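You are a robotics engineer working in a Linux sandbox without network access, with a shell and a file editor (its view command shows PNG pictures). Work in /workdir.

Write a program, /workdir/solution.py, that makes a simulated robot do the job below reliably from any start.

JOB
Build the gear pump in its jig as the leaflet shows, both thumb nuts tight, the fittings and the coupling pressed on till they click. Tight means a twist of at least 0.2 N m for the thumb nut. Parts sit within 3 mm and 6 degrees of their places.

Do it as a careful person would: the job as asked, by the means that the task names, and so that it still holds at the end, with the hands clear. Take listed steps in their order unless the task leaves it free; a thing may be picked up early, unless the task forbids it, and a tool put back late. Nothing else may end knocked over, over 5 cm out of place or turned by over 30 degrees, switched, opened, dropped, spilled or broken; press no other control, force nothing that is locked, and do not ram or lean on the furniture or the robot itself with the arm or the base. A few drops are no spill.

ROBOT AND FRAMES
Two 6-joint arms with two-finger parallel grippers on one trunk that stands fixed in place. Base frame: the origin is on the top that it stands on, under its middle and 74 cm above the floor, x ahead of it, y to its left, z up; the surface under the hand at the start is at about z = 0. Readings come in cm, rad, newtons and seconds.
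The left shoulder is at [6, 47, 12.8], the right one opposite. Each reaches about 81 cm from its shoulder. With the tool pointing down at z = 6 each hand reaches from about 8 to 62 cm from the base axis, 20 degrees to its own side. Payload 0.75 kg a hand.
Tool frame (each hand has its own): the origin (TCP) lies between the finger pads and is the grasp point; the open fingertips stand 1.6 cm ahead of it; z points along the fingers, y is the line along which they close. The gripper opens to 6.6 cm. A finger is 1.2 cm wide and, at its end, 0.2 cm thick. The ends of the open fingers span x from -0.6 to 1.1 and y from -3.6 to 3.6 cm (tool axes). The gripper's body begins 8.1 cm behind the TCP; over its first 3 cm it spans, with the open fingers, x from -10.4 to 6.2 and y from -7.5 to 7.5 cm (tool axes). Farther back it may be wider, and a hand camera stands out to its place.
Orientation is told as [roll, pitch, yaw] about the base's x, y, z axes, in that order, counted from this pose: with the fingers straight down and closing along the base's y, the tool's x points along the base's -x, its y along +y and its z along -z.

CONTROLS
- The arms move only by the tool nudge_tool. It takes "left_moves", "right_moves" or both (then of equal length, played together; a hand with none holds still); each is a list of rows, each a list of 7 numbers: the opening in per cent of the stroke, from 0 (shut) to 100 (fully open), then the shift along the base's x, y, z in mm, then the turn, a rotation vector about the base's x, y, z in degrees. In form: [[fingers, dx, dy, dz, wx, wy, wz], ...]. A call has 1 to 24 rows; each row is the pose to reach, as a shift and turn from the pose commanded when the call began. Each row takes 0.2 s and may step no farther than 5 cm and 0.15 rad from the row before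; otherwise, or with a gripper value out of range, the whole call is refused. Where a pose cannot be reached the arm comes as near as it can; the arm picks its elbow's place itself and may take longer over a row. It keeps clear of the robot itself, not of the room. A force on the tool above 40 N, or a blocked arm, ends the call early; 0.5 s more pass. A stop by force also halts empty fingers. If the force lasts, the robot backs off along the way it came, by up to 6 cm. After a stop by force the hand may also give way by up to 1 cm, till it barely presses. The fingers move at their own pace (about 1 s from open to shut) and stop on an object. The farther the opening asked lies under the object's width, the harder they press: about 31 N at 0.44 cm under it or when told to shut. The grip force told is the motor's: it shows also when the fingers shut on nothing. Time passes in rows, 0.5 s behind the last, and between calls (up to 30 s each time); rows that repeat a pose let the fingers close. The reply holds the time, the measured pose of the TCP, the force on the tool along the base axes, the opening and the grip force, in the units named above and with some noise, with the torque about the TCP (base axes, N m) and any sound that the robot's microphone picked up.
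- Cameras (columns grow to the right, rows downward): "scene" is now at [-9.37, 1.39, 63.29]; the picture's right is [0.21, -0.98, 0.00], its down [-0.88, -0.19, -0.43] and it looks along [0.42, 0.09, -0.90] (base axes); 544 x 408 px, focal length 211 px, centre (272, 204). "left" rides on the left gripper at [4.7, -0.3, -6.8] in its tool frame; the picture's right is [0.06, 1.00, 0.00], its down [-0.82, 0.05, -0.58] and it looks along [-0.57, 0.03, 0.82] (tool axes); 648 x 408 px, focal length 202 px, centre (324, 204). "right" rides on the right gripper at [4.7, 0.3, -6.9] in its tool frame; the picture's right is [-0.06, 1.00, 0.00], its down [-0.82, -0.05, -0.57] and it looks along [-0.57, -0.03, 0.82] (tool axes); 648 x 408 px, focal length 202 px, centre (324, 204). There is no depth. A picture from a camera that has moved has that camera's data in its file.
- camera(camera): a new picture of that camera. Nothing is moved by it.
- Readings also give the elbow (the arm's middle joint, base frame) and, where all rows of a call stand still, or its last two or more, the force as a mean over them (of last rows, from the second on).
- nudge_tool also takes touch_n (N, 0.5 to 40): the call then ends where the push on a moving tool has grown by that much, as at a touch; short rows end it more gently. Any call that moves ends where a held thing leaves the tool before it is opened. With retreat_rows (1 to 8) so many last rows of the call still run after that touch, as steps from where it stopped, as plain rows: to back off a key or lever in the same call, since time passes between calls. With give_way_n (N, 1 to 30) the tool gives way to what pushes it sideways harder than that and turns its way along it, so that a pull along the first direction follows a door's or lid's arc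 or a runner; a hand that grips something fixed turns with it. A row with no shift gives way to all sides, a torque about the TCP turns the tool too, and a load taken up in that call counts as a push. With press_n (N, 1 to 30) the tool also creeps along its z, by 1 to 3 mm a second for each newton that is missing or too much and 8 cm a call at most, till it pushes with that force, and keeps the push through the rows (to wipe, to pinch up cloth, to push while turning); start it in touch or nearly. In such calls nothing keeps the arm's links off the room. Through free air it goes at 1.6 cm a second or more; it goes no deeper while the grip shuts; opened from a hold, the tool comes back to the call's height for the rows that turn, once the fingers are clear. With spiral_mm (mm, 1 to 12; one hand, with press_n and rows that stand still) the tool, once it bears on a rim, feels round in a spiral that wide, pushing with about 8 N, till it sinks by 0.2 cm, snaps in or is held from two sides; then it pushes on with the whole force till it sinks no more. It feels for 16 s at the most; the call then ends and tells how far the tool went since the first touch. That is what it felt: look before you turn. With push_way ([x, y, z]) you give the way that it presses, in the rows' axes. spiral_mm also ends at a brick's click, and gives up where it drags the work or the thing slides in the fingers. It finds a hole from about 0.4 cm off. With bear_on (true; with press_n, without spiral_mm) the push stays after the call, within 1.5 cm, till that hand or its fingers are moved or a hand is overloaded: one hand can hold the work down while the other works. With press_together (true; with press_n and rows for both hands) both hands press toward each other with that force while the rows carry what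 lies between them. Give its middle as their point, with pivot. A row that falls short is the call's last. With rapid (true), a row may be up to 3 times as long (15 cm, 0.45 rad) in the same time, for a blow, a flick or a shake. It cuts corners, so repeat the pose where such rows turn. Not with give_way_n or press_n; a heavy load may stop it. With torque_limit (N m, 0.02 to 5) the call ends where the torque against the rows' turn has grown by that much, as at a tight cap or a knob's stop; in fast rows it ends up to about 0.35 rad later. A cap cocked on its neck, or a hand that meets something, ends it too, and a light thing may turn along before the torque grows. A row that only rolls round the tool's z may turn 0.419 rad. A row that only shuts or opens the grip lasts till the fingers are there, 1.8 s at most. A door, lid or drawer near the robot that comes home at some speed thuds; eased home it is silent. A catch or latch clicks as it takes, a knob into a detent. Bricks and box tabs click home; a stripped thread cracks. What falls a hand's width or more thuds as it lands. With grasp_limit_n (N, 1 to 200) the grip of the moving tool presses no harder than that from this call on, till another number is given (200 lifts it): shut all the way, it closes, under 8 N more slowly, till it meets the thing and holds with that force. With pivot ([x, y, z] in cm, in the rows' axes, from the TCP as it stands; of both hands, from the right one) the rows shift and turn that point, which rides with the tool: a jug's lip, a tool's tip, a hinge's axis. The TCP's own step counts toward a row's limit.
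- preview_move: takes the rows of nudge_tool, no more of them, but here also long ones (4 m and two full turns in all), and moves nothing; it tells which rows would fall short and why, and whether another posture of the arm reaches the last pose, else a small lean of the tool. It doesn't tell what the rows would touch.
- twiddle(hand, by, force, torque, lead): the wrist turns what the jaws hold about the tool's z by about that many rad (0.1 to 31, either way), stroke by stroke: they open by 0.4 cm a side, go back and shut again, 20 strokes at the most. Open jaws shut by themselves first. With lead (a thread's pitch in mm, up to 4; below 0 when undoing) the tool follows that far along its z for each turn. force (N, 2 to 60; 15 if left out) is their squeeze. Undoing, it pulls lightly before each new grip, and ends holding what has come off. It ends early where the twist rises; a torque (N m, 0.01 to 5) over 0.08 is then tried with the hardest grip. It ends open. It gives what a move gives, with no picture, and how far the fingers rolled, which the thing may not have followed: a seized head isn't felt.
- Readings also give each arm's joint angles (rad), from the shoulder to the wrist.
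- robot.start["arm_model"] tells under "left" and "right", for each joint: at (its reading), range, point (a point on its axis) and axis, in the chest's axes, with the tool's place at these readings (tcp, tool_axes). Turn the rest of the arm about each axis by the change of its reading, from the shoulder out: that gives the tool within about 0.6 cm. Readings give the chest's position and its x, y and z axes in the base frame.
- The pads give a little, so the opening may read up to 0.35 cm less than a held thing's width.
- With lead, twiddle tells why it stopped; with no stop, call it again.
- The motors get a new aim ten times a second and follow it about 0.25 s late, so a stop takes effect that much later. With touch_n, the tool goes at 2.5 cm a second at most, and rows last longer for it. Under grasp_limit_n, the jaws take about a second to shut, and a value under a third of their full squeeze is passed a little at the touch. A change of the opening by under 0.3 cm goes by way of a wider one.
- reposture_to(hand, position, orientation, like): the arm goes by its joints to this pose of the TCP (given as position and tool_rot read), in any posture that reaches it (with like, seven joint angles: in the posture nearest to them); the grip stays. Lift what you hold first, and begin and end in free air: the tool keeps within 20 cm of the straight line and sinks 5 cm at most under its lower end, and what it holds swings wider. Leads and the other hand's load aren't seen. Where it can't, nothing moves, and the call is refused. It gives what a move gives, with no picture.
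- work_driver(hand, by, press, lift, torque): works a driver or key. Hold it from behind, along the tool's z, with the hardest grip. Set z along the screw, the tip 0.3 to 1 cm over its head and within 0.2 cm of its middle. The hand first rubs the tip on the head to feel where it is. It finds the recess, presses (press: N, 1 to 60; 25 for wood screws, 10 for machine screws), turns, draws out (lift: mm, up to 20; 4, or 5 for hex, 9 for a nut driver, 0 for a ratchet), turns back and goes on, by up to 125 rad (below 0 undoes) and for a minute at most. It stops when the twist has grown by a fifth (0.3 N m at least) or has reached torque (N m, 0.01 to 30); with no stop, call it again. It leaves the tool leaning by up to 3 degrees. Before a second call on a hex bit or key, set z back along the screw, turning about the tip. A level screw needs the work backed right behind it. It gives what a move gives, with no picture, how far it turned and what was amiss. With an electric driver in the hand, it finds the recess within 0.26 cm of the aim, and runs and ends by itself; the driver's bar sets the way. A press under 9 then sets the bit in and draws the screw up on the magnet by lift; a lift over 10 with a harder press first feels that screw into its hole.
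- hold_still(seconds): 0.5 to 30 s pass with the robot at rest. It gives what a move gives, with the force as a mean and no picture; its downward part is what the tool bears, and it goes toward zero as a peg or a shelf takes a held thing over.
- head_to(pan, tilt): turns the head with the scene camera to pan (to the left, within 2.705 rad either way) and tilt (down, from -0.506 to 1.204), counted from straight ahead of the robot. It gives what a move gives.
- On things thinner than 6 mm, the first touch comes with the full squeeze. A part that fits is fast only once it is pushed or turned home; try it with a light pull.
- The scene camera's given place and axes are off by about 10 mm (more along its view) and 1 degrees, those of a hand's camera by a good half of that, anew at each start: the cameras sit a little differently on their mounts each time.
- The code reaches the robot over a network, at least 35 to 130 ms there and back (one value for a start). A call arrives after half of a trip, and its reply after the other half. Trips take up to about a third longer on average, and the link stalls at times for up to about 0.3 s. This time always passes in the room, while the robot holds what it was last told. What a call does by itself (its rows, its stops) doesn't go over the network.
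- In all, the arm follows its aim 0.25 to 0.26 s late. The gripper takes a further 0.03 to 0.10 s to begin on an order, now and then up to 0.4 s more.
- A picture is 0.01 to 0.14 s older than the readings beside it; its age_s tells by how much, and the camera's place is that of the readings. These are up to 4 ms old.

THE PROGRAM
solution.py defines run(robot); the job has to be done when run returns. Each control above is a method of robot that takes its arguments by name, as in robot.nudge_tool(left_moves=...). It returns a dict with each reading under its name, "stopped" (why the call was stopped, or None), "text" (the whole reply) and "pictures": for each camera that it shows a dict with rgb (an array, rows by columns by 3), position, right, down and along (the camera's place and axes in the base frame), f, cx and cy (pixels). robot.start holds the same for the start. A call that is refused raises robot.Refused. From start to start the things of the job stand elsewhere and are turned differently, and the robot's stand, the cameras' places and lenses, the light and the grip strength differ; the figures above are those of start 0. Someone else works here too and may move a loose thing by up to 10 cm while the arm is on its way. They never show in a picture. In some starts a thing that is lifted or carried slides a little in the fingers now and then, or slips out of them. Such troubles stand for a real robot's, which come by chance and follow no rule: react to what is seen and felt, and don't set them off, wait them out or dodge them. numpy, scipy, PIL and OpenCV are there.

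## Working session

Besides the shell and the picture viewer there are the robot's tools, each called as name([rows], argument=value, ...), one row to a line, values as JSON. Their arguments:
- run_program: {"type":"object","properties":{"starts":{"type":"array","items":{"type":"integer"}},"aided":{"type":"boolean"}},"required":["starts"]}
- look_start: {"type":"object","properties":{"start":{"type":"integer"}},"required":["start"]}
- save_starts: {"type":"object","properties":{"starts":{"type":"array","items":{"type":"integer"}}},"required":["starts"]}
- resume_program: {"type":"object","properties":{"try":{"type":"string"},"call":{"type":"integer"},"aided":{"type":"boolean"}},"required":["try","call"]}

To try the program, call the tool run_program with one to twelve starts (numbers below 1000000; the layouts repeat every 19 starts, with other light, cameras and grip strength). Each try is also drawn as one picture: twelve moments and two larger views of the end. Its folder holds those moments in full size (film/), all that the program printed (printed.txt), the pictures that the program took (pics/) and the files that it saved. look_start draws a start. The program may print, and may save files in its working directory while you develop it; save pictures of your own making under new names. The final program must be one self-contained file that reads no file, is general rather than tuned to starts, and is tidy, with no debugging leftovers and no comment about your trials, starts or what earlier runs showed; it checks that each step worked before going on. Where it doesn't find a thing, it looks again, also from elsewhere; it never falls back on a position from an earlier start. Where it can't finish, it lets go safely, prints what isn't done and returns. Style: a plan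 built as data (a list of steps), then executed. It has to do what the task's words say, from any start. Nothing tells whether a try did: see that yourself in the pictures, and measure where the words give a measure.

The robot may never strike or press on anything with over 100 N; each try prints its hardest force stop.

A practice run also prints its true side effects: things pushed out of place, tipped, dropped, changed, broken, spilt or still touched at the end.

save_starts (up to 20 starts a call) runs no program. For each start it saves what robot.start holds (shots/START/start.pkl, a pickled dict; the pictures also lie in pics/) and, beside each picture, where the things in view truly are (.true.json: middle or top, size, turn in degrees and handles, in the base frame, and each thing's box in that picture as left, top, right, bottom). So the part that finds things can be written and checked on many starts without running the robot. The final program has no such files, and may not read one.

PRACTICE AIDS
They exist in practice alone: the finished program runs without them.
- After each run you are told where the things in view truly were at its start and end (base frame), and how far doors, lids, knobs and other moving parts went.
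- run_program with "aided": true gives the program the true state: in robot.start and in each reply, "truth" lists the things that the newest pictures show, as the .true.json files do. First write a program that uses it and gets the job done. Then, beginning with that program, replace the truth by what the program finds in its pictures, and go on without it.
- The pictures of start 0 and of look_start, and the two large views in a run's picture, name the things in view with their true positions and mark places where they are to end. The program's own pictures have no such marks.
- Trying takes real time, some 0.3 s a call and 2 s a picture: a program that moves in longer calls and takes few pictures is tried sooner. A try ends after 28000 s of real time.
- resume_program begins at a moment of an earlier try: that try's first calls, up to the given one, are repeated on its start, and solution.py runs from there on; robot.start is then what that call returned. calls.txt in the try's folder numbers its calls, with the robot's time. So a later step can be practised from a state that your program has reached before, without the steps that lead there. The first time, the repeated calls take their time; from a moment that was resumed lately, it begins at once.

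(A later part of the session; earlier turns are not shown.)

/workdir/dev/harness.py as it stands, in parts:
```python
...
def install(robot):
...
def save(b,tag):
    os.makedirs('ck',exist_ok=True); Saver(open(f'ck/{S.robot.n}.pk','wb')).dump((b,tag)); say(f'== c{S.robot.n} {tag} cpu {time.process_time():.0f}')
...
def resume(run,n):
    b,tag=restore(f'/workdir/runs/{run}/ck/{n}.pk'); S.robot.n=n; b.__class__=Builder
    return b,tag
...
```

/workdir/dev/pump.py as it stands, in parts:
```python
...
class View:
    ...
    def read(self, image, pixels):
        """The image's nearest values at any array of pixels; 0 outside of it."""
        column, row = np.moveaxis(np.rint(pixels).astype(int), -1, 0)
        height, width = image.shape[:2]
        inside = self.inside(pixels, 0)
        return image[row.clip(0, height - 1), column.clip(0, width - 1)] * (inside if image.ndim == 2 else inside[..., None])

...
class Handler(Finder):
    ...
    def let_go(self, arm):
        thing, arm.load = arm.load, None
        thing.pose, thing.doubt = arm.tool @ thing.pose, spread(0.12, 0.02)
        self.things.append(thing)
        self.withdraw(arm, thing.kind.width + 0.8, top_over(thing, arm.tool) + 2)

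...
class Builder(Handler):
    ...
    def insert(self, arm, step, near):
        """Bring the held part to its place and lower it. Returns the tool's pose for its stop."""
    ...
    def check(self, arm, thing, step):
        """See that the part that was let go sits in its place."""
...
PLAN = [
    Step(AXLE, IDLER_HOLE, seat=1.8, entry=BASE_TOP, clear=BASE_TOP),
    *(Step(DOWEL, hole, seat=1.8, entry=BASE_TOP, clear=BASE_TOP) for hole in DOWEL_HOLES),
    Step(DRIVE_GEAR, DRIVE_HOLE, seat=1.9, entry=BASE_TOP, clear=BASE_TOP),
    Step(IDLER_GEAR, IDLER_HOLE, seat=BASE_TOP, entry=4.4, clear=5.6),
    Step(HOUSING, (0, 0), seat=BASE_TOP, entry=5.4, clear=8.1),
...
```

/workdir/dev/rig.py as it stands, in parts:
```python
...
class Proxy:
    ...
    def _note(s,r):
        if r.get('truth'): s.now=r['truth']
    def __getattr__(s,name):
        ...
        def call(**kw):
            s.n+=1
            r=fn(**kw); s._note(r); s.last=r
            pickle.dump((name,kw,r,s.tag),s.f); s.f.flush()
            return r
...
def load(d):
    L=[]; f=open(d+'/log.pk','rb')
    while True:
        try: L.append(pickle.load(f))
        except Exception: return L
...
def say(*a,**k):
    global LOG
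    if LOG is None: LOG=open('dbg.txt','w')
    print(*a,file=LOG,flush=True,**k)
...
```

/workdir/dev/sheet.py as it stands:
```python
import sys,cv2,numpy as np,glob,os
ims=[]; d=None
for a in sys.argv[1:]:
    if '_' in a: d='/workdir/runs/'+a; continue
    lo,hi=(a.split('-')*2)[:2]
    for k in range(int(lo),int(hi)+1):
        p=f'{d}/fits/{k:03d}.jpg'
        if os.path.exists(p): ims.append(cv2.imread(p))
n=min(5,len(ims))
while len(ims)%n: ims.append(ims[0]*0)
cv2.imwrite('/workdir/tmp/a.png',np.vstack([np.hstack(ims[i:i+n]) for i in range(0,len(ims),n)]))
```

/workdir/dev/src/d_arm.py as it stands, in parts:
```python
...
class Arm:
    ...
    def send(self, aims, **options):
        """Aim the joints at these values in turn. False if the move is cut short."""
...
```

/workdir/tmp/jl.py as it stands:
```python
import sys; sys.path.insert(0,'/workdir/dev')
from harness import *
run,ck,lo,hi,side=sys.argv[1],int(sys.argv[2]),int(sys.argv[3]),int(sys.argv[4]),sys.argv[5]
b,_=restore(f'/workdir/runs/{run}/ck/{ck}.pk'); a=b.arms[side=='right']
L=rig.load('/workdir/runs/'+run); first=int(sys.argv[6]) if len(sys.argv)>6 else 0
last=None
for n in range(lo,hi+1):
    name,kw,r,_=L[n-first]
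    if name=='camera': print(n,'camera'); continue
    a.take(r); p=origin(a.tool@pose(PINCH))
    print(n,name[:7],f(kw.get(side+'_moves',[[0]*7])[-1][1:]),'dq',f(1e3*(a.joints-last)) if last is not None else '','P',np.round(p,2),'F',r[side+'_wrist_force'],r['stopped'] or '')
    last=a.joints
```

```bash
cd /workdir; python tmp/jl.py 024_start2 134 117 133 left; grep -A12 "c119 lower" runs/024_start2/dbg.txt | cut -c1-170
```

```text
117 camera
118 nudge_t [-1.4 1.3 -4.9 0.4 0.2 -0.4] dq  P [38.26 -9.57  6.33] F [12.2, -19.6, 0.8] 
119 nudge_t [-0.7 1.1 -30.2 2.2 1.3 0.0] dq [-0.5 2.9 3.6 -7.7 -3.9 7.5] P [38.12 -9.63  6.06] F [0.9, -1.9, 4.1] 
120 camera
121 nudge_t [1.6 1.7 -1.4 0.4 -0.1 0.7] dq [0.0 1.3 5.1 18.1 -0.7 -18.0] P [38.32 -9.36  5.73] F [-4.3, 6.8, 0.6] 
122 nudge_t [-1.6 -1.5 0.5 -0.4 0.3 -0.5] dq [-0.4 2.1 -0.4 -7.3 0.9 3.3] P [38.18 -9.42  5.62] F [-6.3, 9.2, 1.2] 
123 nudge_t [0.4 -0.5 0.3 -0.1 -0.2 -0.1] dq [0.4 3.4 -4.1 -2.4 2.6 2.6] P [38.18 -9.45  5.54] F [-11.1, 19.3, -1.5] 
124 nudge_t [0.3 -0.2 -3.4 -0.2 -0.2 -0.0] dq [0.8 -0.6 11.1 -9.2 -24.1 14.1] P [38.26 -9.66  5.4 ] F [5.1, -6.1, 8.1] 
125 nudge_t [0.1 -0.1 -3.0 0.1 0.1 0.0] dq [-0.1 -0.2 2.7 -0.1 -7.0 0.2] P [38.3  -9.71  5.37] F [4.2, -5.9, 8.8] 
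126 nudge_t [0.1 -0.1 -3.0 0.1 0.1 0.0] dq [-0.1 4.4 1.6 -1.4 -3.5 2.5] P [38.28 -9.72  5.06] F [-0.2, -0.8, 3.7] 
127 nudge_t [-0.3 0.2 -7.0 -0.3 -0.1 -0.0] dq [-0.7 2.5 16.9 0.0 -20.0 0.3] P [38.27 -9.67  4.42] F [4.4, -6.4, 7.6] 
128 nudge_t [0.1 -0.0 -1.5 0.1 0.0 0.0] dq [0.0 0.3 0.8 -1.8 -3.8 1.1] P [38.28 -9.72  4.41] F [6.1, -8.8, 11.7] 
129 nudge_t [0.1 -0.0 -3.0 0.1 0.1 0.0] dq [0.2 0.2 1.7 -1.4 -5.9 1.2] P [38.32 -9.78  4.39] F [5.2, -5.8, 10.7] 
130 nudge_t [0.1 -0.0 -3.0 0.1 0.1 0.0] dq [0.0 0.5 0.1 -1.8 -2.2 2.0] P [38.32 -9.82  4.38] F [-0.5, 2.5, 11.2] 
131 nudge_t [0.3 -1.3 7.0 -0.8 -0.3 -0.1] dq [0.6 0.5 0.7 -3.9 -3.1 2.2] P [38.34 -9.86  4.37] F [6.5, -7.5, 11.1] 
132 nudge_t [0.0 0.0 0.0 0.0 0.0 0.0] dq [-0.5 -1.2 9.0 2.1 -8.9 -1.5] P [38.33 -9.81  4.16] F [3.1, -4.8, 4.3] 
133 nudge_t [1.8 -0.7 59.7 -2.1 -1.4 0.3] dq [0.6 -13.8 -61.6 11.3 92.5 -17.4] P [38.19 -9.65  6.58] F [-0.1, 1.4, -7.4] 
  c119 lower [-1.3 -1.1 -0.2 0.5 0.5 -0.6] z 3.41 F [0.9 -1.9 4.1] w 0.67
  #38 c120 fit dowel [0.2 -0.8 -0.3 -0.1 -0.0 0.1] sup 0.93 n35 merit 1.06 sd [0.2 0.6 0.4 1.1 0.6 4.1]
  #39 c120 fit jig [-1.0 0.5 -0.7 0.0 -0.1 0.2] sup 0.98 n188
  c123 settle [0.5 -0.3 -11.2 -1.0 -0.7 0.1]
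  c126 lower [0.8 -2.8 -1.1 0.1 0.3 -0.4] z 2.38 F [-0.2 -0.8 3.7] w 0.67
  c131 lower [1.4 -4.6 1.0 -0.6 0.1 -0.2] z 1.69 F [6.5 -7.5 11.1] w 0.67
  c133 line [-1.4 1.6 -5.1 0.9 0.6 -0.3] z 6.58 F [-0.1 1.4 -7.4] w 1.55
  #40 c134 fit jig [-0.5 0.2 -0.6 0.1 0.1 -0.0] sup 0.86 n181
  #41 c134 fit dowel [0.1 0.8 -1.4 -0.2 -0.6 0.0] sup 0.86 n34 merit 1.26 sd [0.4 1.0 0.7 1.1 0.7 1.2]
TROUBLE the dowel does not sit right
== c134 trouble cpu 31
== c137 end cpu 31
rss 614
```

```bash
cd /workdir; python - <<'E'
import re
p='dev/rig.py'; s=open(p).read()
s=s.replace("""            r=fn(**kw); s._note(r); s.last=r
""","""            w=time.time(); r=fn(**kw); s._note(r); s.last=r; s.tag=(w,time.time())
""")
open(p,'w').write(s)
E
cat > solution.py <<'E'
import sys; sys.path.insert(0,'/workdir/dev')
from harness import *
def run(robot):
    robot=rig.Proxy(robot); install(robot)
    b,tag=resume('024_start3',454); arm=b.arms[0]
    def show(): 
        r=arm.reply; say(robot.n,'q',r['left_joint angles'][6],'lead %.3f'%(arm.aim[5]-arm.joints[5]),'T',r['left_ft_torque'],'w',r['left_gripper_width'],'z',r['left_position'][2],r.get('heard'))
    for i in range(30):
        arm.send(arm.aim+np.outer((0.5,1,1,1,1),np.r_[np.zeros(5),0.02 if i<20 else 0.05])); show()
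    thing=arm.load; b.let_go(arm); b.check(arm,thing,PLAN[10])
    save(b,'end')
E
```

```text
(no output)
```

resume_program(try="024_start3", call=454, aided=true)

```text
start 3: the program crashed; ended at 763 s after 1 calls; force stops 0; side effects: none; picture: runs/025_start3/film.png
truly, at the start (base frame, cm): idler axle middle [24.8, 13.8, 1.9], turned -36.0 degrees; drive gear middle [34.8, 4.9, 3.1], turned -146.0 degrees; idler gear middle [38.7, -2.1, 0.7], turned -150.0 degrees; gear housing middle [34.4, 17.9, 0.8], turned -115.0 degrees; pump cover middle [28.7, 34.3, 0.6], turned 173.0 degrees; flanged bush middle [16.4, -10.7, 1.0], turned -109.0 degrees; small washer middle [13.4, 3.3, 1.4], turned -116.0 degrees; small washer middle [11.1, -1.4, 1.4], turned -116.0 degrees; inlet fitting middle [41.7, 3.0, 1.6], turned 63.0 degrees; outlet fitting middle [9.5, -23.6, 1.6], turned 39.0 degrees; thumb nut middle [38.5, -16.0, 1.2], turned -14.0 degrees; thumb nut middle [41.3, -23.3, 1.2], turned -137.0 degrees; drive coupling middle [25.9, -22.6, 1.5], turned 166.0 degrees; pump base middle [26.5, -1.0, 3.8], turned -90.0 degrees; ribbed rest middle [12.3, 0.9, 0.6], turned -116.0 degrees; pump leaflet middle [55.4, -9.8, 13.3], turned -87.0 degrees
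truly, at the end (base frame, cm): idler axle middle [26.5, -2.7, 3.8], turned -56.0 degrees; drive gear middle [26.5, 0.5, 5.0], turned -145.0 degrees; idler gear middle [26.2, -1.8, 5.5], turned 84.0 degrees; gear housing middle [38.1, -17.5, 0.8], turned -106.0 degrees; pump cover middle [21.8, 16.4, 0.6], turned -150.0 degrees; flanged bush middle [15.5, -6.5, 1.0], turned -105.0 degrees; small washer middle [13.4, 3.4, 1.4], turned -117.0 degrees; small washer middle [36.7, -22.6, 1.7], turned -20.0 degrees; inlet fitting middle [41.7, 3.0, 1.6], turned 63.0 degrees; outlet fitting middle [9.5, -23.6, 1.6], turned 39.0 degrees; thumb nut middle [38.5, -16.0, 1.2], turned -14.0 degrees; thumb nut middle [41.3, -23.3, 1.2], turned -137.0 degrees; drive coupling middle [25.9, -22.6, 1.5], turned 166.0 degrees; pump base middle [26.5, -1.0, 3.8], turned -90.0 degrees; ribbed rest middle [12.3, 0.9, 0.6], turned -116.0 degrees; shaft block middle [13.7, 25.4, 0.9], turned -67.0 degrees
Traceback (most recent call last):
  File "solution.py", line 9, in run
    arm.send(arm.aim+np.outer((0.5,1,1,1,1),np.r_[np.zeros(5),0.02 if i<20 else 0.05])); show()
    ~~~~~~~~^^^^^^^^^^^^^^^^^^^^^^^^^^^^^^^^^^^^^^^^^^^^^^^^^^^^^^^^^^^^^^^^^^^^^^^^^^^
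  File "/workdir/dev/pump.py", line 743, in send
    raise Lost(self.load, "has left the fingers")
pump.Lost: the thumb nut has left the fingers
```

```bash
cd /workdir; cat runs/025_start3/dbg.txt | cut -c1-200
```

```text
cat: runs/025_start3/dbg.txt: No such file or directory
```

```bash
cd /workdir; for d in runs/024_*; do tail -1 $d/calls.txt; stat -c '%w | %y' $d/log.pk; done; stat -c '%w | %y' runs/025_start3 runs/025_start3/log.pk; python - <<'E'
import sys; sys.path.insert(0,'dev')
import rig,numpy as np
L=rig.load('runs/024_start3'); t=0; rows=0; tot={}
last=0
for n,kw,r,_ in L[1:]:
    if 't' in r:
        k=max([len(v) for kk,v in kw.items() if kk.endswith('moves')] or [0])
        key=n+(' short' if k<=4 else ' long')
        a=tot.setdefault(key,[0,0,0]); a[0]+=1; a[1]+=r['t']-last; a[2]+=k; last=r['t']
print(tot, sum(1 for l in L if l[0]=='camera'))
E
```

```text
314 460.6 s camera
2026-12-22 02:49:52.104025945 +0000 | 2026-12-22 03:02:11.324056927 +0000
137 239.2 s camera
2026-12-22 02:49:52.176025948 +0000 | 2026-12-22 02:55:07.280039155 +0000
457 761.0 s camera
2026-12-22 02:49:52.117467910 +0000 | 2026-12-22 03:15:53.460091385 +0000
283 427.7 s camera
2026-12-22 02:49:52.724025971 +0000 | 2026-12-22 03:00:26.024052514 +0000
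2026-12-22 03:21:12.392104752 +0000 | 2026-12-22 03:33:52.824136623 +0000
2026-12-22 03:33:25.304135470 +0000 | 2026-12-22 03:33:26.880135536 +0000
{'reposture_to short': [2, 1.5999999999999999, 0], 'nudge_tool long': [101, 406.6, 1503], 'head_to short': [1, 1.0999999999999996, 0], 'nudge_tool short': [272, 351.30000000000007, 697]} 81
```

```bash
cd /workdir; grep -n "fit " runs/022_start16/dbg.txt | cut -c1-60 | awk '{print $2,$5,$6}' | tr '\n' ';'; python dev/sheet.py 022_start16 1-3 5 10-11 13 18-21 23-26; ls runs/014_start0/pics | head -40; ls dev
```

```text
#1 inlet fitting;#2 inlet fitting;#3 inlet fitting;#4 jig [-0.9;#5 inlet fitting;#6 jig [-0.7;#7 inlet fitting;#8 outlet fitting;#9 outlet fitting;#10 outlet fitting;#11 jig [-0.3;#12 outlet fitting;#13 jig [-0.3;#14 outlet fitting;#15 coupling [0.9;#16 coupling [-0.0;#17 coupling [0.0;#18 jig [-0.5;#19 coupling [-0.0;#20 jig [-0.5;#21 coupling [0.2;#22 thumb nut;#23 thumb nut;#24 thumb nut;#25 jig [-0.7;#26 thumb nut;#27 jig [-0.5;#28 thumb nut;000_left.json
000_left.png
000_right.json
000_right.png
000_scene.json
000_scene.png
005_scene.json
005_scene.png
009_left.json
009_left.png
013_left.json
013_left.png
016_left.json
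016_left.png
018_left.json
018_left.png
021_left.json
021_left.png
023_left.json
023_left.png
026_left.json
026_left.png
031_right.json
031_right.png
035_right.json
035_right.png
037_right.json
037_right.png
040_right.json
040_right.png
043_right.json
043_right.png
045_right.json
045_right.png
048_right.json
048_right.png
052_left.json
052_left.png
054_left.json
054_left.png
__pycache__
build.py
collect.py
ex.py
harness.py
kin.py
pump.py
replay.py
rig.py
sheet.py
src
vis0.py
```

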